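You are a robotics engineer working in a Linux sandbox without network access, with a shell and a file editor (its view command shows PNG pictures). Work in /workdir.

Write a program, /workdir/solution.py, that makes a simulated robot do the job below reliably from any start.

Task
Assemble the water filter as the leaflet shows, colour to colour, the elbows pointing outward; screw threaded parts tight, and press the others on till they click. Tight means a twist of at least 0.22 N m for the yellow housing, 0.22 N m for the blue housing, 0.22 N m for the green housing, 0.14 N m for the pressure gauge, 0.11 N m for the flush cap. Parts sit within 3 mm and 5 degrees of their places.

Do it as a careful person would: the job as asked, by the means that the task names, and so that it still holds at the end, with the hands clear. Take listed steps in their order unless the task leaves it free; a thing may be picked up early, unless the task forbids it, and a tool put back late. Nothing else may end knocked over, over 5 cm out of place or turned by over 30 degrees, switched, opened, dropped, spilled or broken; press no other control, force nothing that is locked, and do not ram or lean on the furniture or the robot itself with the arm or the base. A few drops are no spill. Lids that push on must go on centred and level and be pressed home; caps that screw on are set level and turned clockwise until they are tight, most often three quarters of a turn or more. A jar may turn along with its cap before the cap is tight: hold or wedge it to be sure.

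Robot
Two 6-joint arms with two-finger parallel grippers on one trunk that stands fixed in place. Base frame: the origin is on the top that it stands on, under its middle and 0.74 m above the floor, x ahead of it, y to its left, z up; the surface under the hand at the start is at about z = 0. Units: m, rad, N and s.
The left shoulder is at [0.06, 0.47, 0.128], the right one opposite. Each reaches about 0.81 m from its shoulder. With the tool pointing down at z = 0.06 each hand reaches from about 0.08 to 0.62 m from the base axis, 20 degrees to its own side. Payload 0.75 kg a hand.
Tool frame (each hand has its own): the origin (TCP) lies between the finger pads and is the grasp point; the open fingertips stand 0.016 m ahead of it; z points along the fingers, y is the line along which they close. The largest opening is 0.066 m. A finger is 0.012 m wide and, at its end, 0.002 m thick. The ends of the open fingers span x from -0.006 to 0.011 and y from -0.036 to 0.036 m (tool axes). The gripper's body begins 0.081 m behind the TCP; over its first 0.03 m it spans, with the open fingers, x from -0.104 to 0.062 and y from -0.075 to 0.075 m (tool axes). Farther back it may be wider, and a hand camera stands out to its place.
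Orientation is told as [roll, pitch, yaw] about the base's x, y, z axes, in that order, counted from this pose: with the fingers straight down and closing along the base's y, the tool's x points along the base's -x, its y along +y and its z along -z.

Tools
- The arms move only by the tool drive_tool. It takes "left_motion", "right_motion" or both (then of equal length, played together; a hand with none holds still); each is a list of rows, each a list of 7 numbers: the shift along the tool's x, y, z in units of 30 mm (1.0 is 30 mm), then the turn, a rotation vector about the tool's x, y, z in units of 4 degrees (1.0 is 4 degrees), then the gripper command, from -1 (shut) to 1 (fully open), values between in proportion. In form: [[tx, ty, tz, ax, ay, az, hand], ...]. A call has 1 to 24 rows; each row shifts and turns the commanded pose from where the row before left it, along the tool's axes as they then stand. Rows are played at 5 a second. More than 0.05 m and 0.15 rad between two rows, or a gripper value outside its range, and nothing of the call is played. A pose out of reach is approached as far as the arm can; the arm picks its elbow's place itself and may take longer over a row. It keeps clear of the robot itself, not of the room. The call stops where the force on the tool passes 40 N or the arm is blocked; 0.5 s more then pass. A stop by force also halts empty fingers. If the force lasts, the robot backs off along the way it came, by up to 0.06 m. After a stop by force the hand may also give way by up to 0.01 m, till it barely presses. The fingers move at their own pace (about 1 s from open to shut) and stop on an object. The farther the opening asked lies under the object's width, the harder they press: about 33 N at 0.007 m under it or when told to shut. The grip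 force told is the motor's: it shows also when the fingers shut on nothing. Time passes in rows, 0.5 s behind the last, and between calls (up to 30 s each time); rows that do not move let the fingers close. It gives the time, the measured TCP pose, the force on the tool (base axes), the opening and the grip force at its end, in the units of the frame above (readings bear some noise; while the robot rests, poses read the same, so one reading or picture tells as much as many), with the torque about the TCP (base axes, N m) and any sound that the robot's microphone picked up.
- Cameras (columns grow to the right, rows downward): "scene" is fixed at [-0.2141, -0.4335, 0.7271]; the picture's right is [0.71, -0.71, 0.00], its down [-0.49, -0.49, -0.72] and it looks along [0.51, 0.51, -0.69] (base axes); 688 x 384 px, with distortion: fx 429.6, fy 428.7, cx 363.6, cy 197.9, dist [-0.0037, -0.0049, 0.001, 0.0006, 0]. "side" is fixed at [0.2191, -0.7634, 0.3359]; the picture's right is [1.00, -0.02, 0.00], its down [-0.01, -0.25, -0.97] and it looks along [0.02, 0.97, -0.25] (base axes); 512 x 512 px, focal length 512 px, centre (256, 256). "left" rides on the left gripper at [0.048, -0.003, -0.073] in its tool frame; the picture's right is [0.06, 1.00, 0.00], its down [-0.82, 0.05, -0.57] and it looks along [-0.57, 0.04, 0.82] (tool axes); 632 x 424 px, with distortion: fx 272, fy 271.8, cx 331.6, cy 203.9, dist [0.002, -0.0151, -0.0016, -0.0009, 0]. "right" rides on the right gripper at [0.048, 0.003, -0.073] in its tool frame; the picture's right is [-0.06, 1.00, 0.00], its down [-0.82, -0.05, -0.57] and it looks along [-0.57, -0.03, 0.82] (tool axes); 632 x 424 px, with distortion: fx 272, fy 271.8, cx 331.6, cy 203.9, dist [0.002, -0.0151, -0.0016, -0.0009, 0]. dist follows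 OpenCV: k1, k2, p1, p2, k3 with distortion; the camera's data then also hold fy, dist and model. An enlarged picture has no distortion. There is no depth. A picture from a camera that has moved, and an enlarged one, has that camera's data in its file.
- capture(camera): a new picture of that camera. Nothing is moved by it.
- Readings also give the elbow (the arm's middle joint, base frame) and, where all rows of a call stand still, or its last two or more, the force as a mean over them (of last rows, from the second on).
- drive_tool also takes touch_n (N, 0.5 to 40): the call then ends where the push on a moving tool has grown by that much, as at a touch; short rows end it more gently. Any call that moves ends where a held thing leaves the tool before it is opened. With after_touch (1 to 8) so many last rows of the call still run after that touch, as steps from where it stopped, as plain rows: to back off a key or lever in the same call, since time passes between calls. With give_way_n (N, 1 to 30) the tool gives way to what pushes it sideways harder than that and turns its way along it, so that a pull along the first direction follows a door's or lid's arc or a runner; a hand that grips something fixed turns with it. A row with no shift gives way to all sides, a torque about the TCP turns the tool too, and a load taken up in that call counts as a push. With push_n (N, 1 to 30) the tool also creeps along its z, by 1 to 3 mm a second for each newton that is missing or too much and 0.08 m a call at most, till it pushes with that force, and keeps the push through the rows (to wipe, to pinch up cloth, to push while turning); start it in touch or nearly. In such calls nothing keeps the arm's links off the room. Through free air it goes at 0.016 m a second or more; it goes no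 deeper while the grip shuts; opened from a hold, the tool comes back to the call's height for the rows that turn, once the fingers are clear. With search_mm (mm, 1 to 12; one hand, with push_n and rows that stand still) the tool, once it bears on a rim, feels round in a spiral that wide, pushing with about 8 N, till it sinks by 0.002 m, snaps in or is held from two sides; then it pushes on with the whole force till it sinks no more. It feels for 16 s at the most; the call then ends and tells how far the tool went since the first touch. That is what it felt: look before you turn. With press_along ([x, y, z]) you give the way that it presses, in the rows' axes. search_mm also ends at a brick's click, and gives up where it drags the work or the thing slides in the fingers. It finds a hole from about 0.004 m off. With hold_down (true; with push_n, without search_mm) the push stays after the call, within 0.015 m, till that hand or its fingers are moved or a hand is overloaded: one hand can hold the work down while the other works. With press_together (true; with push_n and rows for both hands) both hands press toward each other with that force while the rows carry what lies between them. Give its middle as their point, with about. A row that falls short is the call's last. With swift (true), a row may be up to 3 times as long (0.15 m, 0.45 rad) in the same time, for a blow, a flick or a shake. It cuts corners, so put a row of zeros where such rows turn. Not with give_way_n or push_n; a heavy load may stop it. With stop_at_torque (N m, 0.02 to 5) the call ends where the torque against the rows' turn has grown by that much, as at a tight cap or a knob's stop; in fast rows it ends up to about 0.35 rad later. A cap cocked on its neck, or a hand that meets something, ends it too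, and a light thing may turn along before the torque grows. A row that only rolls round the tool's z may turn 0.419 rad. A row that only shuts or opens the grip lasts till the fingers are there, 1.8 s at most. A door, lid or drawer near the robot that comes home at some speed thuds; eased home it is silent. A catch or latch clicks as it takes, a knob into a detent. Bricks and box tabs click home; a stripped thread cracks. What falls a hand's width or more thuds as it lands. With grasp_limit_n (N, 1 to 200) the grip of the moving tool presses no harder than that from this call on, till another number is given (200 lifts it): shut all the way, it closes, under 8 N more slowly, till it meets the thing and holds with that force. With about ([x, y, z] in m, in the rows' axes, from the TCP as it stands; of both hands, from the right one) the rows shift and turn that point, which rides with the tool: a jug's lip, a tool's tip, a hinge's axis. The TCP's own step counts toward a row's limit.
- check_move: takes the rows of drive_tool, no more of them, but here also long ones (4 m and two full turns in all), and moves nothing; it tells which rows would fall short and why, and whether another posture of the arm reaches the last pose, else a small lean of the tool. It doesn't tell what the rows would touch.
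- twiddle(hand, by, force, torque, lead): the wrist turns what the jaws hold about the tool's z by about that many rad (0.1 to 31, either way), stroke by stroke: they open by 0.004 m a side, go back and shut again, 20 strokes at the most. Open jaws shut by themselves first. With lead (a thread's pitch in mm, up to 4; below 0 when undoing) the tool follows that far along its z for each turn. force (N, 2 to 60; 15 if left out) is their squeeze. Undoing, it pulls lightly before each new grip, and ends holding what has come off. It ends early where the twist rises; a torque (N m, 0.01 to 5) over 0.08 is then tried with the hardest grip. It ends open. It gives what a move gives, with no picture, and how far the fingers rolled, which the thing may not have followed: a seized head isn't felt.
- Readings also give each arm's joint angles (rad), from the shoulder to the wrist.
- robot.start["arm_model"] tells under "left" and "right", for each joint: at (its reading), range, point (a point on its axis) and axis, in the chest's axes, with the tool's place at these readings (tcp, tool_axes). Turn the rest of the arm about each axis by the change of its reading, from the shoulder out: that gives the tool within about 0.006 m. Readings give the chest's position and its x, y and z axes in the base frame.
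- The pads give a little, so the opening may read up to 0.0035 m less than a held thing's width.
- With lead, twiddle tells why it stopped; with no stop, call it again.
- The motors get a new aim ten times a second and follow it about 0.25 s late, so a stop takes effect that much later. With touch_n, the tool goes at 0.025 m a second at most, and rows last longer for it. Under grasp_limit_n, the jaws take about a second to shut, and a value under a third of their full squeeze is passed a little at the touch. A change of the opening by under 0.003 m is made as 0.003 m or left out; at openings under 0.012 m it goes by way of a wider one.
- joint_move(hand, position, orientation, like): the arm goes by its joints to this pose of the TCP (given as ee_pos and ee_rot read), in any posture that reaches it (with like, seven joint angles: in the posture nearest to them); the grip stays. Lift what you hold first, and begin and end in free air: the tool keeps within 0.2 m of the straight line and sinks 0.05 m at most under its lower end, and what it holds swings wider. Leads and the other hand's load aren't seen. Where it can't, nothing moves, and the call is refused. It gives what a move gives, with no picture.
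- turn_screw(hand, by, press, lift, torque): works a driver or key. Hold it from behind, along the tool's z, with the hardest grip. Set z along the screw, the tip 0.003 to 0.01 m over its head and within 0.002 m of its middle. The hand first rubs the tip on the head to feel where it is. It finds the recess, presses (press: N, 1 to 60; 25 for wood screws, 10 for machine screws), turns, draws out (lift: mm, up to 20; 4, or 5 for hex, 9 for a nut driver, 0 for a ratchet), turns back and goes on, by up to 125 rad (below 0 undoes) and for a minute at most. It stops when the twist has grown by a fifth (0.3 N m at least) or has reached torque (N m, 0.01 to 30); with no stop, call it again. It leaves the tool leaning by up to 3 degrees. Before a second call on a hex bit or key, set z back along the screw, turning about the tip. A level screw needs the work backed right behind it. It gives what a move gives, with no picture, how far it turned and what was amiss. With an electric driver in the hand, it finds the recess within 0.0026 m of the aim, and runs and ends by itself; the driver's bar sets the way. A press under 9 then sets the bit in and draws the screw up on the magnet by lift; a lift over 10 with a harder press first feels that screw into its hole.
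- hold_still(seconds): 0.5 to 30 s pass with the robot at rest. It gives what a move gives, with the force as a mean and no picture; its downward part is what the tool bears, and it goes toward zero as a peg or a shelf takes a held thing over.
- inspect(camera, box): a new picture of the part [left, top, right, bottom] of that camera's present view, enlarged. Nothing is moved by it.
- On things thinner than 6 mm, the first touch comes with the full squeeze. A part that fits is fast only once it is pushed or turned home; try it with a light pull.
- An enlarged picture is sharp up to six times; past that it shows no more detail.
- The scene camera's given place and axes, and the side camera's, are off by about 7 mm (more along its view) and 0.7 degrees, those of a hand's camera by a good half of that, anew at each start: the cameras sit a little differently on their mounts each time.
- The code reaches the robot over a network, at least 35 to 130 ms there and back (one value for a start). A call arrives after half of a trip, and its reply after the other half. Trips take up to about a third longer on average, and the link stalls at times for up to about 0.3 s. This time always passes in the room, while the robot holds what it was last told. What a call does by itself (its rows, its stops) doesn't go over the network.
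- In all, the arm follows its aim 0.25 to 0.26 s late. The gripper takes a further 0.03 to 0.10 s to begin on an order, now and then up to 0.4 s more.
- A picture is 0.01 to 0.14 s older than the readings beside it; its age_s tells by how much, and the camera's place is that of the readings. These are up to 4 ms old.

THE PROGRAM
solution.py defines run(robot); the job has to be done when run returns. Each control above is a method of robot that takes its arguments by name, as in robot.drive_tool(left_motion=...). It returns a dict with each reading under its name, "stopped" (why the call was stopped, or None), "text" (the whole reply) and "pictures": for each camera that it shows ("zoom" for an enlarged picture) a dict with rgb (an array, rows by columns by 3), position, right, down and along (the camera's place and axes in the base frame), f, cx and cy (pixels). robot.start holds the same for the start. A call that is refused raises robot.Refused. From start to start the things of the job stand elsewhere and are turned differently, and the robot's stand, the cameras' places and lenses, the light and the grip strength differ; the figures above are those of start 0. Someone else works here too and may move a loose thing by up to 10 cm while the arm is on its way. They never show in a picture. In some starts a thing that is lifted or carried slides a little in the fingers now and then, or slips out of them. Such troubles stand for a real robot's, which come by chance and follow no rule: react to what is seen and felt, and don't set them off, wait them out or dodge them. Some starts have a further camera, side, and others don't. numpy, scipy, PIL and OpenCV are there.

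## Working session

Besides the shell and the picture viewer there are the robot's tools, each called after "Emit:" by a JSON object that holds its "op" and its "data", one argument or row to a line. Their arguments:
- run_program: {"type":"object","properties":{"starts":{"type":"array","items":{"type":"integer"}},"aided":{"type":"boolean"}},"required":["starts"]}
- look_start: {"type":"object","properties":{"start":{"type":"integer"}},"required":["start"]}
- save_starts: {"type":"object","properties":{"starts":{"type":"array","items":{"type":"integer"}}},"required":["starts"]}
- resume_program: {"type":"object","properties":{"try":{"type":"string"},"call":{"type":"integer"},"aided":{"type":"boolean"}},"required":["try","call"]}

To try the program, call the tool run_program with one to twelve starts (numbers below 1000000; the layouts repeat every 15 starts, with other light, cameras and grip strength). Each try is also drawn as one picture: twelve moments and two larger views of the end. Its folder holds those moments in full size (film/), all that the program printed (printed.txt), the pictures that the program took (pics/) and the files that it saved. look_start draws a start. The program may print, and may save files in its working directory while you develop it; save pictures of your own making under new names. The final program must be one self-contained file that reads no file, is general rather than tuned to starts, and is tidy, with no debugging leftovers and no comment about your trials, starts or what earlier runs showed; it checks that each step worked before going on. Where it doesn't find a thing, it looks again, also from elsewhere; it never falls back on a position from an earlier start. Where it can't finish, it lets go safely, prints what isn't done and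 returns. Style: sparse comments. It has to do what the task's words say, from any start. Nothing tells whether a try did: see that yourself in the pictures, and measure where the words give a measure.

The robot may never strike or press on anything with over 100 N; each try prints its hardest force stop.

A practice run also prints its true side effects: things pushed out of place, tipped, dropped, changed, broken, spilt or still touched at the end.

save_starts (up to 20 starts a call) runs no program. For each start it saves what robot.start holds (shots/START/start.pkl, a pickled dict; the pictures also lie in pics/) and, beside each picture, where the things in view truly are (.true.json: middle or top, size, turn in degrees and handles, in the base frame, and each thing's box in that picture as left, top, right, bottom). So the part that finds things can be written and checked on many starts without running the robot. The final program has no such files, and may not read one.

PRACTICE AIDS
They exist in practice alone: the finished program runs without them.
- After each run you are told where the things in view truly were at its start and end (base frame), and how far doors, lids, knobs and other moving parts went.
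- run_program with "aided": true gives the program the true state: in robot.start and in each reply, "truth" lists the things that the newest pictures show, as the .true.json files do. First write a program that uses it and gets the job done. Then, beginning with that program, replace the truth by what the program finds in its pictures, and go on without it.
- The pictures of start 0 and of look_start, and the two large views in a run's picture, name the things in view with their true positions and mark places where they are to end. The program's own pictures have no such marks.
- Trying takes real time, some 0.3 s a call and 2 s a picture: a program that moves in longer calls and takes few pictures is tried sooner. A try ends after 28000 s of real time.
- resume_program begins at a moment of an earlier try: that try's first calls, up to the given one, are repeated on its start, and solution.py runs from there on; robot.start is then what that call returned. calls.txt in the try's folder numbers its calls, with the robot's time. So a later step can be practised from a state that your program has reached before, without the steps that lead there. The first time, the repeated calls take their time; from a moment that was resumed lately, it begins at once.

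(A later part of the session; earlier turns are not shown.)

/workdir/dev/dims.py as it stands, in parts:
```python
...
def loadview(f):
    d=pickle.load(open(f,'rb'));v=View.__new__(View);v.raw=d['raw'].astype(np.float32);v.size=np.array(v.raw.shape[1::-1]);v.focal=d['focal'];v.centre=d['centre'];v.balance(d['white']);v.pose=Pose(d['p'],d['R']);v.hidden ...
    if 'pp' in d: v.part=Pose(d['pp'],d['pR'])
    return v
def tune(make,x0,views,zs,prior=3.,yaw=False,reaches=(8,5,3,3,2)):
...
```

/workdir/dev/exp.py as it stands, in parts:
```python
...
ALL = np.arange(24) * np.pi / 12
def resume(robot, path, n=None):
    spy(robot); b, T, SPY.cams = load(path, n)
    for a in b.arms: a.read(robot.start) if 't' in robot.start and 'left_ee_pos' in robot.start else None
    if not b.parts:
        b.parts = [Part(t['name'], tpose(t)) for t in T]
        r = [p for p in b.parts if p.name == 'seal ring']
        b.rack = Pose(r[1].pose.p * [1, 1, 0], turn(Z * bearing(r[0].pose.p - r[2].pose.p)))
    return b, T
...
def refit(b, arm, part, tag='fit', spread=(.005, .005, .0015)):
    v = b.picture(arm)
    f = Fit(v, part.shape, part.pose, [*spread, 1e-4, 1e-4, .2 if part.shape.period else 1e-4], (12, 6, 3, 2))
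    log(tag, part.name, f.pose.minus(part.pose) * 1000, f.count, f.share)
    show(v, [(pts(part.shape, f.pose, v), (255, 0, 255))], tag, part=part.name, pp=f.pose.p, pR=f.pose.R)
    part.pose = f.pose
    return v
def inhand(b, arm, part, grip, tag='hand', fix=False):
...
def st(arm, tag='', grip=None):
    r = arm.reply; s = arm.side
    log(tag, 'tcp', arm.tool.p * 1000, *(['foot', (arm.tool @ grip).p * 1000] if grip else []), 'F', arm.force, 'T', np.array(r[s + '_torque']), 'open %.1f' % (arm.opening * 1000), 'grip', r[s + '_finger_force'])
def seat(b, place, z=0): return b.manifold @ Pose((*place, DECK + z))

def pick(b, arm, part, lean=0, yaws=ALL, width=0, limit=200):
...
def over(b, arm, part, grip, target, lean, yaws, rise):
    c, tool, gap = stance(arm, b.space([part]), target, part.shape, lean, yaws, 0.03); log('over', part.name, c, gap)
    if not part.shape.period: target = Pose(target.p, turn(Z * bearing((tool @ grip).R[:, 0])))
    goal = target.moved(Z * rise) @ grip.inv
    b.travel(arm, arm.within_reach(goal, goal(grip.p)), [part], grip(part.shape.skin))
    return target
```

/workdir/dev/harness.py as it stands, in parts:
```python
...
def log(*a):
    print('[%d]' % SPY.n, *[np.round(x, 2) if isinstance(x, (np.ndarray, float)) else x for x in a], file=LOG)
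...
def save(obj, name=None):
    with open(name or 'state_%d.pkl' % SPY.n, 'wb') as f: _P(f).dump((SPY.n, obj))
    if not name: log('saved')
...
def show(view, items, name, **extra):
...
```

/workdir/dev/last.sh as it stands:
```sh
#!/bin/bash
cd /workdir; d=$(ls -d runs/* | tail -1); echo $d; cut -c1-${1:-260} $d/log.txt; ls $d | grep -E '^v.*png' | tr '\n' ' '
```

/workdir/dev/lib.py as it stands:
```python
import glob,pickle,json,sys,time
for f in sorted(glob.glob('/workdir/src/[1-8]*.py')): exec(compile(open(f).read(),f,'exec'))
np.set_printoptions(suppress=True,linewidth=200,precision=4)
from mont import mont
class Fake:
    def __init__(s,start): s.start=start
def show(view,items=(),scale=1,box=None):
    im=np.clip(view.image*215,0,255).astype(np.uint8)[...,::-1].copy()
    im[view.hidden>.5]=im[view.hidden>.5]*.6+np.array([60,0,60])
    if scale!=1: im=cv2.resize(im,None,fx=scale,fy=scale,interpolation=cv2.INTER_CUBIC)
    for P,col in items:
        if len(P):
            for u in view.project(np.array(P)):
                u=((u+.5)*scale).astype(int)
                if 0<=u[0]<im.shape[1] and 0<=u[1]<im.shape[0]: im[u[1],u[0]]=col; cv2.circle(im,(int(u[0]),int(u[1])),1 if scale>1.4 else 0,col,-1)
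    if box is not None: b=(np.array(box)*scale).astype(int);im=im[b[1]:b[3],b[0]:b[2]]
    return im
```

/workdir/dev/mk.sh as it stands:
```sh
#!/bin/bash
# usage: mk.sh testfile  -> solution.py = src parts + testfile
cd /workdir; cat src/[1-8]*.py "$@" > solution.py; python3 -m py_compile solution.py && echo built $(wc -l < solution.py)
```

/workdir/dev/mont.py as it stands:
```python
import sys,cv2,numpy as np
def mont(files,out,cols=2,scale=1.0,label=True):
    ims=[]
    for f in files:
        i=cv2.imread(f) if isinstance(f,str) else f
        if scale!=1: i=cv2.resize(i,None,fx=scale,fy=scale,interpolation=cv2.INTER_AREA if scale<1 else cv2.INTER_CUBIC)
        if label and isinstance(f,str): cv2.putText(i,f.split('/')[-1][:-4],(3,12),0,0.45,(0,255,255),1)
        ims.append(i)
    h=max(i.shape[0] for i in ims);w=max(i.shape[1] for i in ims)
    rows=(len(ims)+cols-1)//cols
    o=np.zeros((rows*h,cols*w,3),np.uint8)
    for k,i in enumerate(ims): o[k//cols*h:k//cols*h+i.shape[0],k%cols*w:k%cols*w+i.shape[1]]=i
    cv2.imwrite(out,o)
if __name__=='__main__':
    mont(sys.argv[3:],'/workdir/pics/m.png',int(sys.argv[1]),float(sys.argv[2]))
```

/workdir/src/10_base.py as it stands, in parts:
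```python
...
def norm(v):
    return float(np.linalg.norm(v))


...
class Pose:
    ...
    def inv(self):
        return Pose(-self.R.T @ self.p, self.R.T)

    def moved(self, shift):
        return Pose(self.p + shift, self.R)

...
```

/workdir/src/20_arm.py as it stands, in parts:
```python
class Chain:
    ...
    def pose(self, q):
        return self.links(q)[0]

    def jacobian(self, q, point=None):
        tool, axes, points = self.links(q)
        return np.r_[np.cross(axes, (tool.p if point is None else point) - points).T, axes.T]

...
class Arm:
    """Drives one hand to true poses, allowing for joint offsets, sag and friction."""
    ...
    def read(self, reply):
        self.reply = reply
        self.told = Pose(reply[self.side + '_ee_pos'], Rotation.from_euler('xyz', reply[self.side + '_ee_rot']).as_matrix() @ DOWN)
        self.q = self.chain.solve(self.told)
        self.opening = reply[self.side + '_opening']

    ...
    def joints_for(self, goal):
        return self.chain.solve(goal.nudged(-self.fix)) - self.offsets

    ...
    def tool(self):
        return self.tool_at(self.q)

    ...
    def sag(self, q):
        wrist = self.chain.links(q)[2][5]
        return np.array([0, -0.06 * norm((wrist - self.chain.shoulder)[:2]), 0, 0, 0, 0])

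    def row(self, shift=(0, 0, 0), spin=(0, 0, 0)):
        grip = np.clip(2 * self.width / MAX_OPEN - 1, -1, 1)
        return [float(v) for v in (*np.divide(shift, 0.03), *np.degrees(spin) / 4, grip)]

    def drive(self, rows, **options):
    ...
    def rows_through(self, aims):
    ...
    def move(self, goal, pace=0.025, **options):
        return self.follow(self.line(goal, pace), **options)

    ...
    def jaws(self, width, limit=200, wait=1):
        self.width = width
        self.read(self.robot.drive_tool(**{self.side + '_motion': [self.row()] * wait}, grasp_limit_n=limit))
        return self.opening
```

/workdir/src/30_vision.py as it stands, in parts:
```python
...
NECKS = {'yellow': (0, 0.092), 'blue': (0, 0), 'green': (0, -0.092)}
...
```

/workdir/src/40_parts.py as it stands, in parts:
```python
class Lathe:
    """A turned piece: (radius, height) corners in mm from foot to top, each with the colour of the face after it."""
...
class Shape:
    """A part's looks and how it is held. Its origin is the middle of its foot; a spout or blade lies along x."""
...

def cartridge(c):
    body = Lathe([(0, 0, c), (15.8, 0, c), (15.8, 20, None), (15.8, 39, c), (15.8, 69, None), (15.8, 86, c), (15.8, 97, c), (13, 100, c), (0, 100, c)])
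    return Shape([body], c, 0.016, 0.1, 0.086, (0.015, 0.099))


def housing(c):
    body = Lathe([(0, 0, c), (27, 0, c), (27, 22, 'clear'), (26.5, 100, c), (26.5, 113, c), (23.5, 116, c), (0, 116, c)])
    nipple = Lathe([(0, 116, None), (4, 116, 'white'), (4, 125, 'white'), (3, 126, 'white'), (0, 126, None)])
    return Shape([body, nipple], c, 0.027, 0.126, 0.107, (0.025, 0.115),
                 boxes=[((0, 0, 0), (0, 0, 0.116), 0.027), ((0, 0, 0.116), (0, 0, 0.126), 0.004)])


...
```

```bash
cd /workdir; dev/last.sh
```

```text
runs/015_start6
[109] pick yellow cartridge 0.0 0.08
[111] fit yellow cartridge [-0.2   2.28 -3.33  0.   -0.   -0.  ] 93 0.39
[113]  tcp [402.67 363.7   92.71] F [ 6.3 -2.1 -2.1] T [ 0.03 -0.09 -0.04] open 56.0 grip 0.1
[114] fit yellow cartridge [ 0.05  0.22  2.75 -0.   -0.   -0.  ] 143 0.58
[115] shut tcp [402.67 363.7   92.71] F [ 6.1  -1.69 -0.92] T [ 0.02 -0.16 -0.01] open 29.8 grip 33.5
[116] lifted tcp [402.66 363.45 133.68] F [ 1.  -1.2 -4.9] T [ 0.   -0.16  0.04] open 29.8 grip 32.9
[117] hand yellow cartridge foot moved (tool) [-0.13  0.04 -2.99  1.39 -0.83  0.  ] 115 0.56
[117] over yellow cartridge 0.0 0.07
[119] hand yellow cartridge foot moved (tool) [-0.24 -0.42 -0.06  4.48 -3.11  0.  ] 71 0.35
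[119]    fix [ 0.12  0.65 -1.37 -0.11  0.8  -0.35] 99 0.98
[121] above tcp [313.09 134.9  153.52] foot [312.48 135.18  60.56] F [-4.6  6.5 -3.5] T [-0.15 -0.07 -0.02] open 29.8 grip 33.2
[121] [312.27 134.52  36.02]
[122] hand yellow cartridge foot moved (tool) [ 0.02 -0.04 -0.04  0.92  0.25 -0.  ] 74 0.36
[122]    fix [ 0.77 -0.61  0.98 -1.06  1.21  0.07] 96 0.99
[123] z tcp [312.38 136.12 147.32] foot [312.19 136.07  54.4 ] F [ 6.4 -7.7 -0.6] T [ 0.1   0.17 -0.02] open 29.8 grip 32.5
[124] z tcp [311.79 135.5  146.03] foot [311.75 135.54  53.11] F [-1.3  1.5  7.4] T [0.21 0.32 0.01] open 29.8 grip 33.0
[125] z tcp [312.68 133.46 145.94] foot [313.37 132.87  53.03] F [ 0.3  0.2 15.2] T [ 0.31  0.29 -0.04] open 29.8 grip 33.3
[126] z tcp [313.64 131.21 146.04] foot [315.61 129.12  53.16] F [ 1.4 -2.1 19.3] T [0.28 0.26 0.01] open 29.8 grip 33.1
[127] z tcp [315.38 128.98 145.61] foot [318.07 125.58  52.79] F [ 1.3 -0.9 29.5] T [0.14 0.01 0.01] open 29.8 grip 33.3
[128] hand yellow cartridge foot moved (tool) [ -2.09  -0.17  -3.23   1.05 -49.45   0.01] 48 0.24
[128]    fix [-0.1  -0.14  0.14 -2.07  0.58  0.24] 110 0.98
[129] push tcp [312.66 132.82 145.47] foot [313.14 131.94  52.55] F [-1.47  1.73 14.73] T [-0.29 -0.24  0.01] open 29.8 grip 33.3
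[130] push tcp [312.66 132.92 145.46] foot [313.24 131.88  52.55] F [ 0.19 -0.66 18.44] T [ 0.   -0.05  0.01] open 29.8 grip 32.8
[131] push tcp [314.41 130.57 145.15] foot [316.1  128.15  52.28] F [ 1.5  -2.59 26.2 ] T [ 0.32  0.15 -0.04] open 29.8 grip 33.0
[132] hand yellow cartridge foot moved (tool) [ 8.21 -0.21 -1.53  2.88 99.59 -0.  ] 91 0.45
[132]    fix [ 0.13  0.29 -0.16 -0.25  0.4  -1.04] 99 0.99
[133]     drive_tool  heard: thud
[133] open tcp [311.12 135.32 126.39] foot [310.07 136.32  33.49] F [ 0.88 -1.52  8.46] T [ 0.21  0.05 -0.01] open 49.6 grip 0.0
[134] up tcp [307.26 140.15 144.58] F [-1.3  1.9 -2.8] T [-0.12 -0.08 -0.03] open 49.6 grip 0.0
[135] end yellow cartridge [-0.59  2.21 10.04  0.   -0.    0.  ] 37 0.15
[135] pick blue cartridge 0.0 0.07
[137] fit blue cartridge [ 0.41  2.26 -1.58  0.    0.   -0.  ] 170 0.7
[142]  tcp [264.72 343.71  95.34] F [ 5.3 -3.3 -0.3] T [0.1  0.12 0.  ] open 55.7 grip 0.1
[143] fit blue cartridge [ 0.68 -0.02 -0.08 -0.    0.   -0.  ] 175 0.72
[144] shut tcp [264.6  344.13  95.33] F [ 5.62 -3.39 -0.02] T [ 0.08  0.03 -0.03] open 30.7 grip 33.2
[145] lifted tcp [263.96 344.56 134.96] F [ 1.5 -0.3 -5.8] T [-0.05 -0.17 -0.01] open 30.7 grip 33.1
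[146] hand blue cartridge foot moved (tool) [ 0.64  0.16  0.84 -1.88  6.75 -0.  ] 143 0.69
[146] over blue cartridge 0.0 0.05
[148] hand blue cartridge foot moved (tool) [-0.04 -0.11  0.07  1.89 -0.13  0.  ] 130 0.62
[148]    fix [ 0.02  0.68 -1.13 -0.27 -0.82  4.57] 124 0.98
[150] above tcp [313.52  42.67 159.03] foot [312.88  42.99  62.12] F [ 3.1 -5.6  2. ] T [0.19 0.02 0.01] open 30.7 grip 33.0
[150] [312.59  42.52  36.02]
[151] hand blue cartridge foot moved (tool) [-0.02  0.03 -0.02 -0.52 -0.28 -0.  ] 127 0.61
[151]    fix [-0.03 -0.26  0.93  0.51 -1.07 -0.1 ] 118 0.99
[152] z tcp [313.61  43.78 158.87] foot [314.35  42.76  61.99] F [  7.3 -12.1   1.7] T [0.07 0.18 0.  ] open 30.7 grip 32.4
[153] z tcp [314.02  43.44 152.57] foot [314.85  42.26  55.69] F [ 0.5 -0.9  2.3] T [ 0.24  0.04 -0.01] open 30.7 grip 33.1
[154] z tcp [313.03  43.61 147.77] foot [313.66  42.75  50.88] F [ 1.1 -1.8  2.6] T [ 0.17  0.04 -0.04] open 30.7 grip 32.8
[155] z tcp [312.53  42.8  146.77] foot [313.16  41.94  49.88] F [0.3 0.3 3.3] T [0.24 0.09 0.  ] open 30.7 grip 32.7
[156] z tcp [313.03  41.88 143.87] foot [314.    40.65  46.99] F [ 1.1 -1.7  5.8] T [ 0.29  0.14 -0.01] open 30.7 grip 33.7
[157] hand blue cartridge foot moved (tool) [ 1.66 -0.   -0.17 -0.11 18.83 -0.  ] 137 0.65
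[157]    fix [-0.38 -0.01  0.19 -0.74 -0.65 -0.42] 108 0.96
[158] own 4 tcp [312.65  41.87 143.96] foot [313.68  40.57  47.08] F [ 1.49 -2.65  4.84] T [-0.1  -0.06  0.01] open 30.7 grip 33.3
[159] own 9 tcp [311.97  43.67 140.96] foot [312.49  42.97  44.07] F [ 1.48 -1.99  6.43] T [-0.11 -0.05  0.01] open 30.7 grip 33.6
[160] own 14 tcp [310.8   45.35 136.48] foot [310.76  45.9   39.59] F [ 1.79 -3.75 12.09] T [-0.16 -0.02  0.03] open 30.7 grip 33.2
[161] own 18 tcp [310.13  47.06 135.2 ] foot [309.73  48.53  38.32] F [ 3.05 -5.39 20.06] T [ 0.08  0.19 -0.03] open 30.7 grip 33.0
[162] own 22 tcp [310.13  47.05 135.11] foot [309.81  48.58  38.22] F [ 5.2  -9.36 23.85] T [-0.02  0.28  0.  ] open 30.7 grip 32.7
[163] own 27 tcp [310.14  47.14 134.94] foot [310.15  48.87  38.06] F [ 5.37 -9.27 29.54] T [-0.22 -0.04 -0.01] open 30.7 grip 32.3
[164] hand blue cartridge foot moved (tool) [ -7.47  -0.52   0.14   6.45 -82.81  -0.  ] 145 0.73
[164]    fix [-0.52 -0.21  0.25 -0.79 -1.88  0.76] 121 0.93
[165] relax tcp [309.62  46.93 135.18] foot [309.82  48.59  38.31] F [ 5.13 -8.79 27.5 ] T [-0.07  0.05  0.  ] open 30.7 grip 32.9
[166] open tcp [304.59  55.86 105.25] foot [300.83  64.62   8.82] F [ 1.1  -1.95  6.61] T [-0.2  -0.01  0.01] open 49.6 grip 0.0
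[167] up tcp [301.79  61.22 129.51] F [-3.1  3.4 -2.9] T [-0.14 -0.06  0.02] open 49.6 grip 0.1
[168] end blue cartridge [-1.7   3.08  0.87  0.   -0.   -0.  ] 77 0.31
[168] pick green cartridge 0.01 0.07
[170] fit green cartridge [ 0.43  2.26  0.1  -0.   -0.   -0.  ] 139 0.55
[175]  tcp [481.85 236.41  96.32] F [ 0.85 -0.9  -4.92] T [ 0.   -0.21  0.01] open 55.7 grip 0.1
[176] fit green cartridge [-0.05  0.06  0.2   0.   -0.    0.  ] 143 0.58
[177] shut tcp [481.84 236.41  96.3 ] F [ 3.08 -2.24 -2.08] T [ 0.17  0.05 -0.03] open 30.7 grip 33.2
[178] lifted tcp [481.02 237.48 134.  ] F [ 2.  -1.2 -5.8] T [-0.03 -0.17 -0.03] open 30.7 grip 33.0
[179] hand green cartridge foot moved (tool) [-0.37 -0.    0.79  1.36 -4.65 -0.  ] 133 0.63
[179] over green cartridge 0.0 0.04
[181] hand green cartridge foot moved (tool) [ -0.43  -0.07  -0.3    0.43 -12.73   0.  ] 102 0.48
[181]    fix [ 0.3   0.75 -0.13  0.21  0.55 -0.31] 45 1.0
[185] above tcp [312.39 -46.74 153.32] foot [313.5  -48.79  57.48] F [-1.8  3.2 -2.1] T [-0.14 -0.08 -0.01] open 30.7 grip 33.1
[185] [312.92 -49.48  36.02]
[186] hand green cartridge foot moved (tool) [-0.03 -0.01 -0.08  1.02 -0.72  0.  ] 106 0.5
[186]    fix [ 0.06  0.22 -0.07  0.37  0.13 -1.21] 54 1.0
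[187] z tcp [312.95 -48.64 153.6 ] foot [314.62 -51.02  57.86] F [ 0.6 -1.1  1.7] T [0.14 0.15 0.01] open 30.7 grip 33.6
[188] z tcp [311.74 -47.48 146.16] foot [312.68 -49.27  50.4 ] F [ 2.7 -3.2  2. ] T [ 0.16 -0.06  0.01] open 30.7 grip 32.8
[189] z tcp [311.73 -47.5  143.86] foot [312.67 -49.3   48.1 ] F [ 2.  -2.   4.3] T [0.2  0.08 0.02] open 30.7 grip 32.7
[190] z tcp [312.21 -47.55 139.87] foot [313.32 -49.59  44.11] F [ 2.8 -5.5  6.3] T [ 0.14  0.15 -0.01] open 30.7 grip 33.2
[191] z tcp [312.29 -48.19 136.58] foot [313.71 -50.38  40.84] F [ 1.7 -3.3  4.9] T [ 0.03  0.11 -0.02] open 30.7 grip 33.1
[192] hand green cartridge foot moved (tool) [ 0.62 -0.03 -0.13 -0.25  7.85 -0.  ] 97 0.46
[192]    fix [ 0.07 -0.26  0.1   0.42  0.44  0.13] 59 0.98
[193] own 4 tcp [311.   -46.34 135.81] foot [312.17 -47.49  40.04] F [-0.19  0.49  8.32] T [-0.3  -0.11 -0.01] open 30.7 grip 32.9
[194] own 9 tcp [309.83 -44.63 134.82] foot [310.54 -45.08  39.04] F [ 3.36 -7.19 15.61] T [-0.21 -0.07 -0.02] open 30.7 grip 32.7
[195] own 14 tcp [308.86 -43.62 134.33] foot [309.28 -43.46  38.55] F [ 3.37 -5.88 16.65] T [-0.33  0.13 -0.12] open 30.4 grip 33.0
[196] own 18 tcp [309.57 -42.92 134.44] foot [310.18 -42.37  38.67] F [ 3.99 -7.9  17.22] T [-0.41 -0.05 -0.15] open 30.4 grip 32.6
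[197] own 22 tcp [309.88 -42.51 134.25] foot [310.54 -41.7   38.48] F [  6.36 -12.35  21.02] T [-0.45 -0.05 -0.15] open 30.4 grip 33.1
[198] own 27 tcp [309.88 -41.92 133.56] foot [310.72 -40.86  37.79] F [  6.22 -12.21  23.59] T [-0.5  -0.08 -0.22] open 30.4 grip 32.9
[199] hand green cartridge foot moved (tool) [  -9.37   -1.81    1.5    21.03 -105.16    0.01] 96 0.45
[199]    fix [-0.17 -0.55  0.35  0.7   0.62  0.44] 77 0.97
[200] relax tcp [309.81 -42.37 133.81] foot [310.58 -41.24  38.04] F [  7.12 -14.68  24.5 ] T [-0.39 -0.2  -0.13] open 30.4 grip 33.6
[201] open tcp [301.46 -24.21  85.02] foot [296.09 -10.16  -9.57] F [ 1.6  -3.18  6.23] T [0.01 0.03 0.  ] open 49.6 grip 0.1
[202] up tcp [295.23  -9.73  99.12] F [-4.5  9.3 -2.7] T [-0.15 -0.09  0.01] open 49.6 grip 0.1
[203] end green cartridge [ 0.72  0.1   2.45  0.   -0.    0.  ] 114 0.47
[205] saved
v0111_fit.png v0114_fit.png v0117_hand.png v0119_hand.png v0122_hand.png v0128_hand.png v0132_hand.png v0135_end.png v0137_fit.png v0143_fit.png v0146_hand.png v0148_hand.png v0151_hand.png v0157_hand.png v0164_hand.png v0168_end.png v0170_fit.png v0176_fit.png v0179_hand.png v0181_hand.png v0186_hand.png v0192_hand.png v0199_hand.png v0203_end.png 
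```

View /workdir/runs/015_start6/film.png

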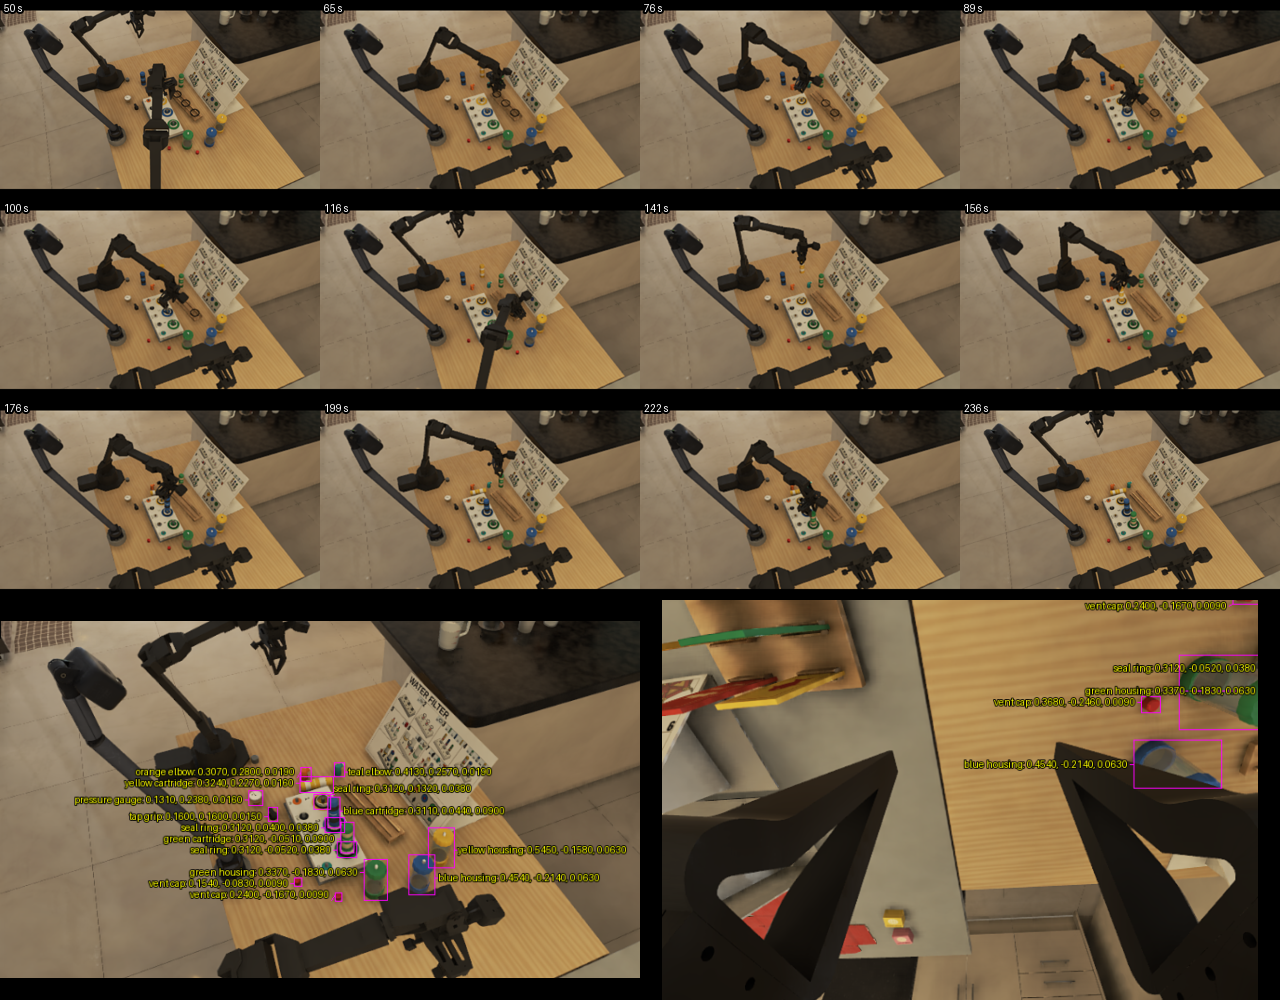

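```bash
cd /workdir; d=runs/015_start6; python3 dev/mont.py 3 0.95 $d/v0114*.png $d/v0122*.png $d/v0137*.png $d/v0151*.png $d/v0164*.png $d/v0186*.png
```

```text
(no output)
```

View /workdir/pics/m.png

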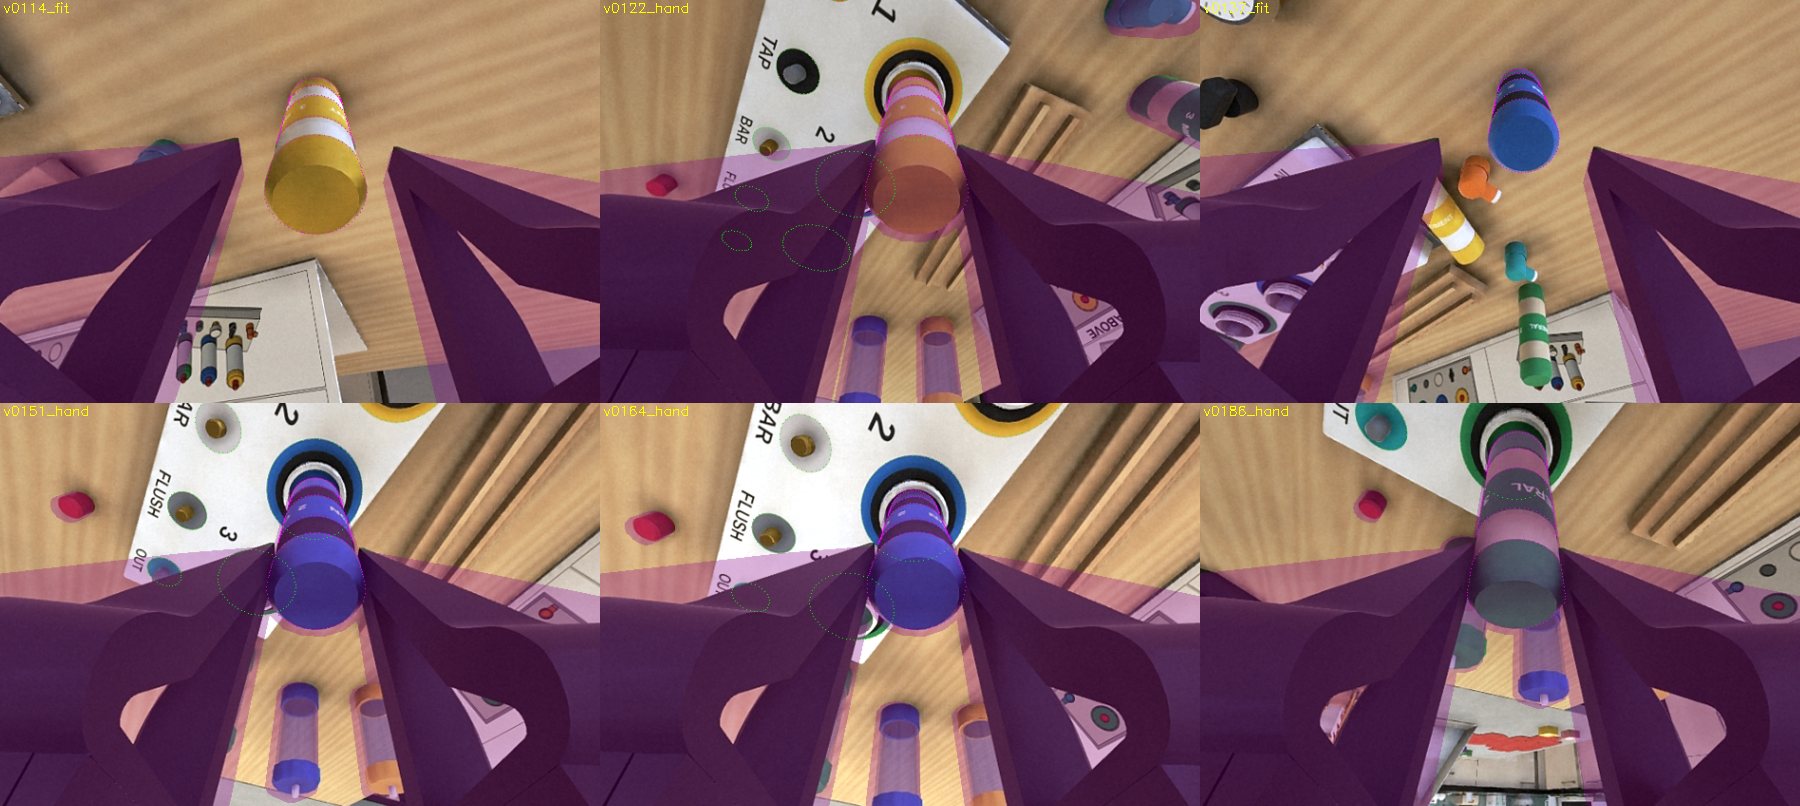

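```bash
cd /workdir/dev; cat > d2.py <<'E'
from dims import *
import glob
V=[loadview(f) for f in sorted(glob.glob('/workdir/runs/015_start6/v*fit.pkl'))]
for c,band in (('yellow','white'),('blue','black'),('green','wood')):
    W=[v for v in V if v.d['part'].startswith(c)]
    def mk(x):
        r,a,b,d,e,f,g,h=x
        return Shape([Lathe([(0,0,c),(r,0,c),(r,a,band),(r,b,c),(r,d,band),(r,e,c),(r,f,c),(g,h,c),(0,h,c)])],c,.016,.1,0,0)
    x,P=tune(mk,[15.8,20,39,69,86,97,13,100],W,[0]*len(W))
    ims=[show(v,[(p(np.array(mk(x)(p.inv(v.pose.p)).points)),(255,0,255))],3,(250,50,420,260)) for v,p in zip(W,P)]
    cv2.imwrite(f'/tmp/{c}.png',np.concatenate(ims,0))
    print([p.p*1000 for p in P])
mont([f'/tmp/{c}.png' for c in NECKS],'/workdir/pics/m.png',3)
E
python3 d2.py
```

```text
[15.93 21.58 40.24 69.9  85.9  94.5  13.16 99.61] n 296 inl 0.88 med 0.18
[array([402.2261, 363.5878,   0.    ]), array([402.6653, 363.5632,   0.    ])]
[ 15.74  19.82  39.28  69.72  85.57  95.06  12.08 100.33] n 366 inl 0.95 med 0.19
[array([264.1212, 344.4126,   0.    ]), array([264.6622, 344.553 ,   0.    ])]
[ 15.94  20.88  39.69  69.77  86.01  95.33  12.83 100.35] n 302 inl 0.92 med 0.18
[array([484.3717, 235.3444,   0.    ]), array([484.4429, 235.3616,   0.    ])]
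```

View /workdir/pics/m.png

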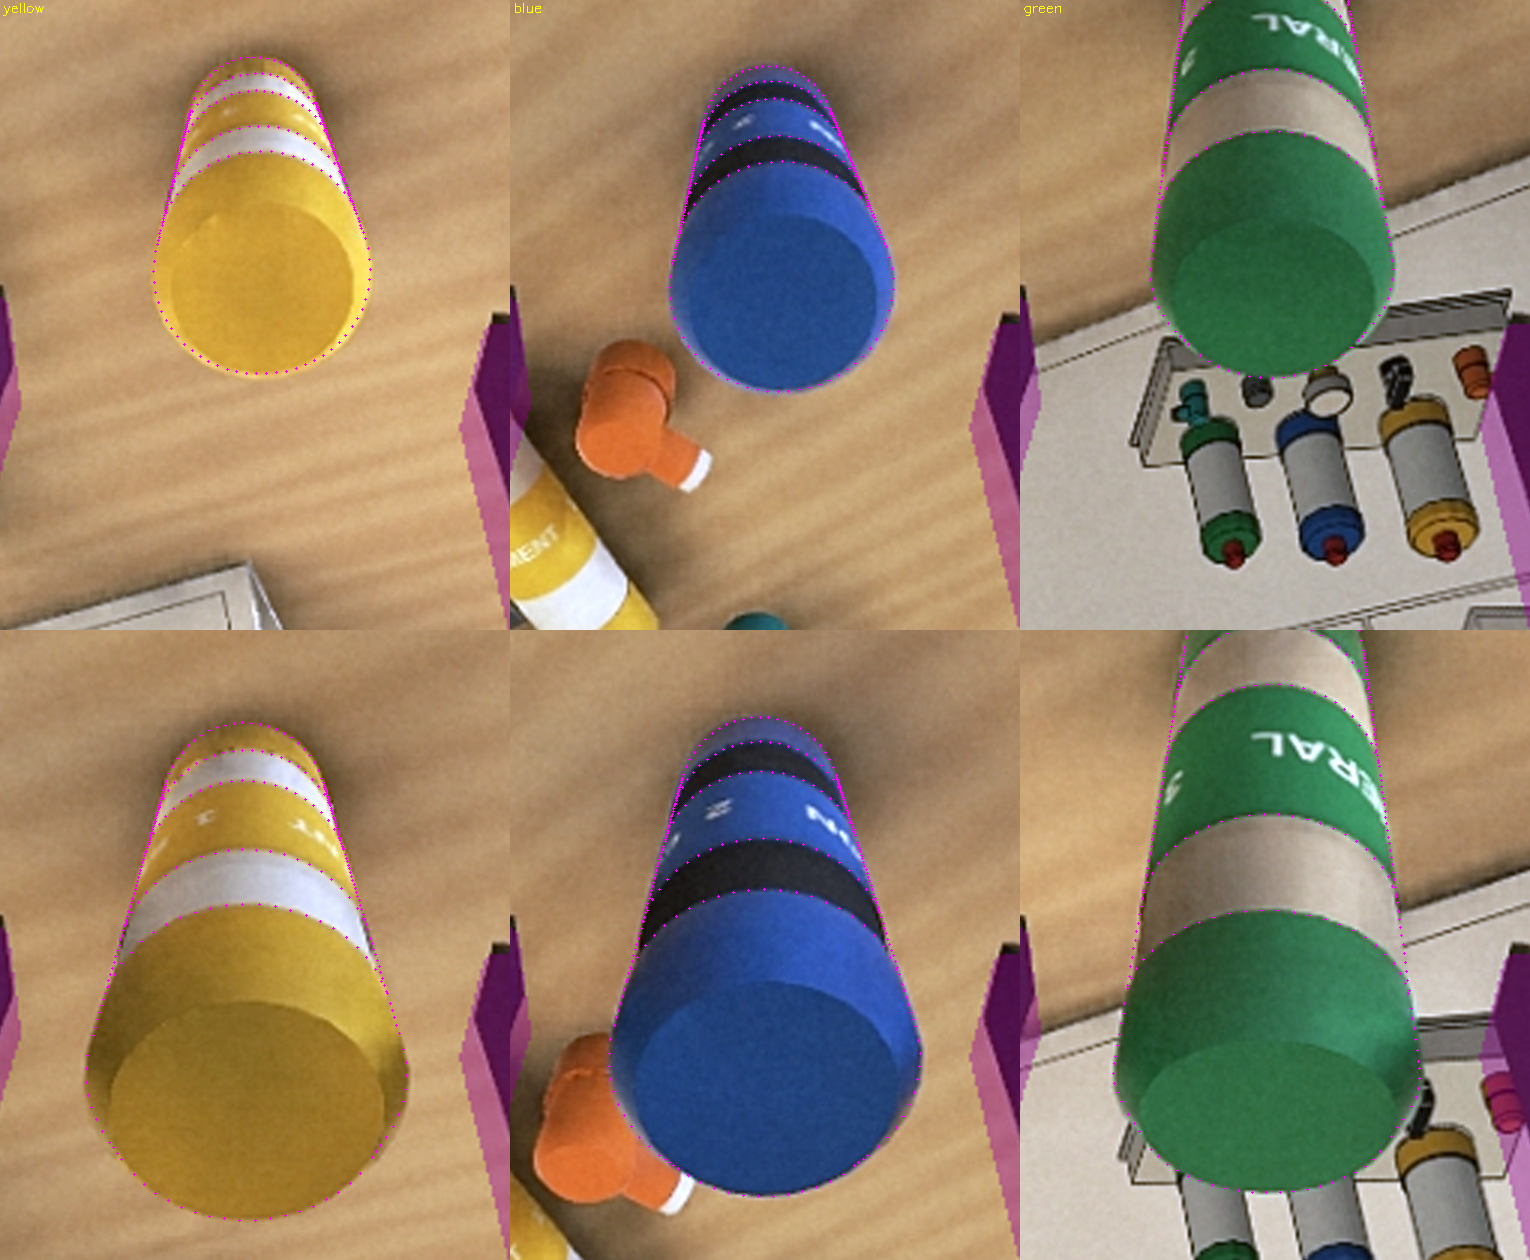

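```bash
cd /workdir; python3 - <<'E'
s=open('src/40_parts.py').read()
a=s.index("def cartridge(c)");b=s.index("def housing")
s=s[:a]+'''def cartridge(c):
    band = {'yellow': 'white', 'blue': 'black', 'green': None}[c]
    body = Lathe([(0, 0, c), (15.9, 0, c), (15.9, 20.5, band), (15.9, 39.7, c), (15.9, 69.8, band), (15.9, 86, c), (15.9, 95, c), (12.8, 100, c), (0, 100, c)])
    return Shape([body], c, 0.016, 0.1, 0.042, (0.015, 0.099))


'''+s[b:]
open('src/40_parts.py','w').write(s)
s=open('dev/harness.py').read()
s+='''
_drive = Arm.drive
JL = open('joints.txt', 'w', buffering=1)
def _logged(self, rows, **o):
    q0 = self.q; r = _drive(self, rows, **o)
    if not o and not r['stopped']: print(SPY.n, self.sign, len(rows), *self.aim, *self.q, *q0, *self.force, *r[self.side + '_torque'], file=JL)
    return r
Arm.drive = _logged
'''
open('dev/harness.py','w').write(s)
s=open('dev/exp.py').read()
s+='''
def relax(arm):
    aim = arm.q + arm.sag(arm.q); n = 1 + int(norm(arm.chain.pose(aim).p - arm.chain.pose(arm.aim).p) / .02)
    rows = arm.rows_through(np.linspace(arm.aim, aim, n + 1)[1:]); arm.aim = aim; arm.drive(rows)
def own_press(arm, grip, q0, forces):
    J = arm.chain.jacobian(q0, (arm.tool @ grip).p)
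    lead = J[2] * -1 / arm.STIFFNESS
    for f in forces:
        aim = q0 + arm.sag(q0) + lead * f + np.sign(lead) * arm.FRICTION * np.array([0, 1, 1, 0, 1, 0])
        rows = arm.rows_through([aim]); arm.aim = aim; arm.drive(rows + [arm.row()] * 2); st(arm, 'own %.0f' % f, grip)
'''
open('dev/exp.py','w').write(s)
E
cat > dev/e3.py <<'E'
def run(robot):
    b, T = resume(robot, '014_start6/state_109.pkl')
    arm, colour, lean = b.arms[0], 'blue', 0
    part = [p for p in b.parts if p.name == colour + ' cartridge'][0]
    grip, g0 = pick(b, arm, part, lean)
    target = over(b, arm, part, grip, seat(b, NECKS[colour]), lean, ALL, .035)
    grip = inhand(b, arm, part, grip, fix=True)
    arm.move(target.moved(Z * .022) @ grip.inv, .004)
    grip = inhand(b, arm, part, grip, fix=True)
    save((b, T, SPY.cams, grip, target))
    for d in ((0,0),(1,0),(2,0),(3,0),(4,0),(-1,0),(-2,0),(-3,0),(-4,0),(0,1),(0,2),(0,3),(0,-1),(0,-2),(0,-3)):
        t = target.moved(np.r_[d, 0] / 1000)
        arm.move(t.moved(Z * .036) @ grip.inv, .008)
        arm.move(t.moved(Z * .021) @ grip.inv, .003); e1 = ((arm.tool @ grip).p - target.p) * 1000
        arm.move(t.moved(Z * .009) @ grip.inv, .003); e2 = ((arm.tool @ grip).p - target.p) * 1000
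        log(d, e1, e2, arm.force)
    arm.move(target.moved(Z * .036) @ grip.inv, .008)
    grip = inhand(b, arm, part, grip, fix=True)
    arm.move(target.moved(Z * .004) @ grip.inv, .003); st(arm, 'down', grip)
    own_press(arm, grip, arm.joints_for(target.moved(Z * .002) @ grip.inv), (3, 6, 10, 14, 18, 22, 26, 30))
    inhand(b, arm, part, grip, fix=True)
    relax(arm); st(arm, 'relax', grip)
    arm.jaws(.05); st(arm, 'open', grip); arm.move(arm.tool.moved(Z * .04), .012); st(arm, 'up')
    part.pose = target; refit(b, arm, part, 'end', (.003, .003, .005))
E
dev/mk.sh dev/harness.py dev/exp.py dev/e3.py
```

```text
built 996
```

Emit:
{"op": "resume_program", "data": {
  "try": "014_start6",
  "call": 109
}}

```text
start 6: the program ran to its end; ended at 228 s after 74 calls; force stops 0; side effects: none; picture: runs/016_start6/film.png
truly, at the start (base frame, m): seal ring middle [0.422, 0.154, 0.029], turned -77.0 degrees; seal ring middle [0.442, 0.068, 0.029], turned -77.0 degrees; seal ring middle [0.461, -0.018, 0.029], turned -77.0 degrees; yellow cartridge middle [0.403, 0.361, 0.05], turned -109.0 degrees; yellow housing middle [0.545, -0.158, 0.063], turned -74.0 degrees; vent cap middle [0.154, -0.083, 0.009], turned -65.0 degrees; blue cartridge middle [0.264, 0.342, 0.05], turned -124.0 degrees; blue housing middle [0.454, -0.214, 0.063], turned -113.0 degrees; vent cap middle [0.368, -0.246, 0.009], turned -98.0 degrees; green cartridge middle [0.484, 0.233, 0.05], turned -83.0 degrees; green housing middle [0.337, -0.183, 0.063], turned -62.0 degrees; vent cap middle [0.24, -0.167, 0.009], turned -70.0 degrees; orange elbow middle [0.307, 0.28, 0.019], turned -157.0 degrees; teal elbow middle [0.413, 0.257, 0.019], turned 25.0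 degrees; tap grip middle [0.16, 0.16, 0.015], turned 11.0 degrees; pressure gauge middle [0.131, 0.238, 0.016], turned -120.0 degrees
truly, at the end (base frame, m): seal ring middle [0.312, 0.132, 0.038], turned -146.0 degrees; seal ring middle [0.312, 0.04, 0.038], turned -152.0 degrees; seal ring middle [0.312, -0.052, 0.038], turned -20.0 degrees; yellow cartridge middle [0.403, 0.361, 0.05], turned -109.0 degrees; yellow housing middle [0.545, -0.158, 0.063], turned -74.0 degrees; vent cap middle [0.154, -0.083, 0.009], turned -65.0 degrees; blue cartridge middle [0.312, 0.04, 0.086], turned -151.0 degrees; blue housing middle [0.454, -0.214, 0.063], turned -113.0 degrees; vent cap middle [0.368, -0.246, 0.009], turned -98.0 degrees; green cartridge middle [0.484, 0.233, 0.05], turned -83.0 degrees; green housing middle [0.337, -0.183, 0.063], turned -62.0 degrees; vent cap middle [0.24, -0.167, 0.009], turned -70.0 degrees; orange elbow middle [0.307, 0.28, 0.019], turned -157.0 degrees; teal elbow middle [0.413, 0.257, 0.019], turned 25.0 degrees; tap grip middle [0.16, 0.16, 0.015], turned 11.0 degrees; pressure gauge middle [0.131, 0.238, 0.016], turned -120.0 degrees
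```

```bash
cd /workdir; dev/last.sh
```

```text
runs/016_start6
[109] pick blue cartridge 0.0 0.05
[111] fit blue cartridge [-0.22  2.14 -0.26  0.   -0.   -0.  ] 171 0.61
[114]  tcp [263.88 344.75  52.24] F [ 5.8 -3.8 -0.7] T [ 0.19  0.17 -0.08] open 56.0 grip 0.1
[115] fit blue cartridge [ 0.56 -0.05 -0.15  0.01 -0.    0.  ] 179 0.63
[116] shut tcp [263.58 344.45  52.13] F [ 4.94 -2.99 -0.49] T [0.17 0.07 0.01] open 29.8 grip 32.9
[117] lifted tcp [262.02 345.19  92.08] F [ 1.5 -0.7 -5.6] T [-0.09 -0.16  0.04] open 29.8 grip 33.0
[118] hand blue cartridge foot moved (tool) [-0.35  0.26  0.62 -3.24  7.73  0.  ] 116 0.75
[118] over blue cartridge 0.0 0.02
[120] hand blue cartridge foot moved (tool) [ 0.19  0.06  0.01 -0.51  3.34 -0.  ] 88 0.57
[120]    fix [ 0.68  0.03 -0.59 -1.33 -0.45  4.15] 110 0.93
[122] hand blue cartridge foot moved (tool) [-0.04 -0.17 -0.02  2.08 -1.58 -0.  ] 90 0.59
[122]    fix [-0.34  0.32  0.4  -1.71 -0.02 -0.22] 96 0.89
[122] saved
[125] (0, 0) [ 1.23 -0.82 22.13] [ 0.51 -0.68 11.12] [ 1.4 -0.9  7. ]
[128] (1, 0) [ 1.92  0.55 22.75] [ 3.89 -2.49 17.35] [ 2.4 -2.7 15.4]
[131] (2, 0) [ 1.3   0.61 20.73] [ 1.35 -1.24 11.9 ] [ 0.9 -0.8  5.1]
[134] (3, 0) [ 4.   -0.27 24.03] [ 3.72 -2.12 17.14] [ 2.4 -3.7 15. ]
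[137] (4, 0) [ 4.55 -0.06 24.67] [ 5.81 -1.76 17.05] [ 1.2 -1.6 14.2]
[140] (-1, 0) [-2.92 -0.03 24.42] [ 1.06 -0.97 12.43] [ 0.4 -1.4  2.7]
[143] (-2, 0) [-1.46 -0.87 23.25] [-0.63 -2.16 16.94] [ 2.4 -2.9 15.3]
[146] (-3, 0) [-4.02 -0.43 23.32] [-2.72 -2.31 16.93] [ 0.  -0.7 16.4]
[149] (-4, 0) [-3.22 -0.46 23.44] [-2.46 -1.55 17.05] [ 0.9 -2.4 14.6]
[152] (0, 1) [-0.    0.71 20.93] [ 0.56 -0.19 11.12] [ 1.1 -0.4  7. ]
[155] (0, 2) [ 0.5   2.73 22.53] [ 1.61  1.13 16.83] [ 1.4 -2.1 16.9]
[158] (0, 3) [ 0.24  2.91 23.73] [ 1.32  1.74 17.13] [ 0.8 -1.9 13.5]
[161] (0, -1) [-0.13 -2.89 26.01] [ 0.84 -1.13 11.83] [ 1.4 -1.5  4.9]
[164] (0, -2) [-0.24 -2.09 21.93] [ 1.57 -4.33 16.63] [ 2.3 -4.1 14.7]
[167] (0, -3) [ 0.69 -3.71 22.86] [ 1.39 -2.78 10.16] [ 2.7 -1.8  5.6]
[169] hand blue cartridge foot moved (tool) [ 1.07  0.15 -0.58 -2.48 25.71  0.  ] 112 0.73
[169]    fix [-0.01  0.22 -0.16 -0.47 -1.15 -0.68] 109 0.94
[170] down tcp [312.65  43.69  94.81] foot [313.28  42.61  42.79] F [ 0.8 -0.9  6.4] T [ 0.28  0.07 -0.03] open 29.8 grip 33.0
[171] own 3 tcp [312.54  43.67  91.91] foot [313.17  42.58  39.88] F [-0.27  0.78 12.14] T [ 0.12 -0.05 -0.05] open 29.8 grip 32.8
[172] own 6 tcp [312.55  43.57  91.41] foot [313.09  42.62  39.38] F [ 0.52 -0.56 15.7 ] T [0.12 0.13 0.02] open 29.8 grip 33.0
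[173]     drive_tool  heard: snap
[173] own 10 tcp [312.54  43.54  87.41] foot [313.09  42.66  35.38] F [ 2.95 -5.23 16.61] T [0.08 0.09 0.01] open 29.8 grip 33.0
[174] own 14 tcp [312.45  43.53  87.33] foot [313.09  42.7   35.3 ] F [ 2.69 -4.6  18.86] T [-0.05  0.28 -0.07] open 29.8 grip 32.7
[175] own 18 tcp [312.55  43.64  87.33] foot [313.19  42.8   35.3 ] F [ 2.   -2.43 20.77] T [-0.35  0.02 -0.02] open 29.8 grip 33.2
[176] own 22 tcp [312.55  43.64  87.33] foot [313.19  42.8   35.3 ] F [ 0.56 -1.94 23.92] T [-0.22  0.06 -0.01] open 29.8 grip 33.4
[177] own 26 tcp [312.55  43.63  87.24] foot [313.28  42.85  35.22] F [ 2.37 -4.49 28.24] T [-0.16  0.07 -0.04] open 29.8 grip 33.2
[178] own 30 tcp [312.57  43.62  87.17] foot [313.42  43.04  35.15] F [ 3.7  -7.84 32.53] T [ 0.06  0.11 -0.02] open 29.8 grip 32.8
[179] hand blue cartridge foot moved (tool) [-0.16 -0.1  -0.1   3.66 -1.59  0.  ] 87 0.57
[179]    fix [-0.36 -0.45  0.12 -2.26 -0.04 -1.31] 76 0.83
[180] relax tcp [312.01  43.07  87.48] foot [312.82  42.34  35.46] F [-4.4  7.5 -2.6] T [-0.24 -0.34  0.01] open 29.8 grip 33.0
[181] open tcp [312.32  43.16  87.5 ] foot [313.21  42.49  35.47] F [-1.34  2.19  0.49] T [ 0.15  0.14 -0.03] open 49.9 grip 0.0
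[182] up tcp [311.61  43.53 120.53] F [ 0.6 -1.5 -4.8] T [-0.08 -0.14  0.  ] open 49.9 grip 0.1
[183] end blue cartridge [ 0.04 -0.62 -0.79 -0.01 -0.   -0.  ] 156 0.55
v0111_fit.png v0115_fit.png v0118_hand.png v0120_hand.png v0122_hand.png v0169_hand.png v0179_hand.png v0183_end.png 
```

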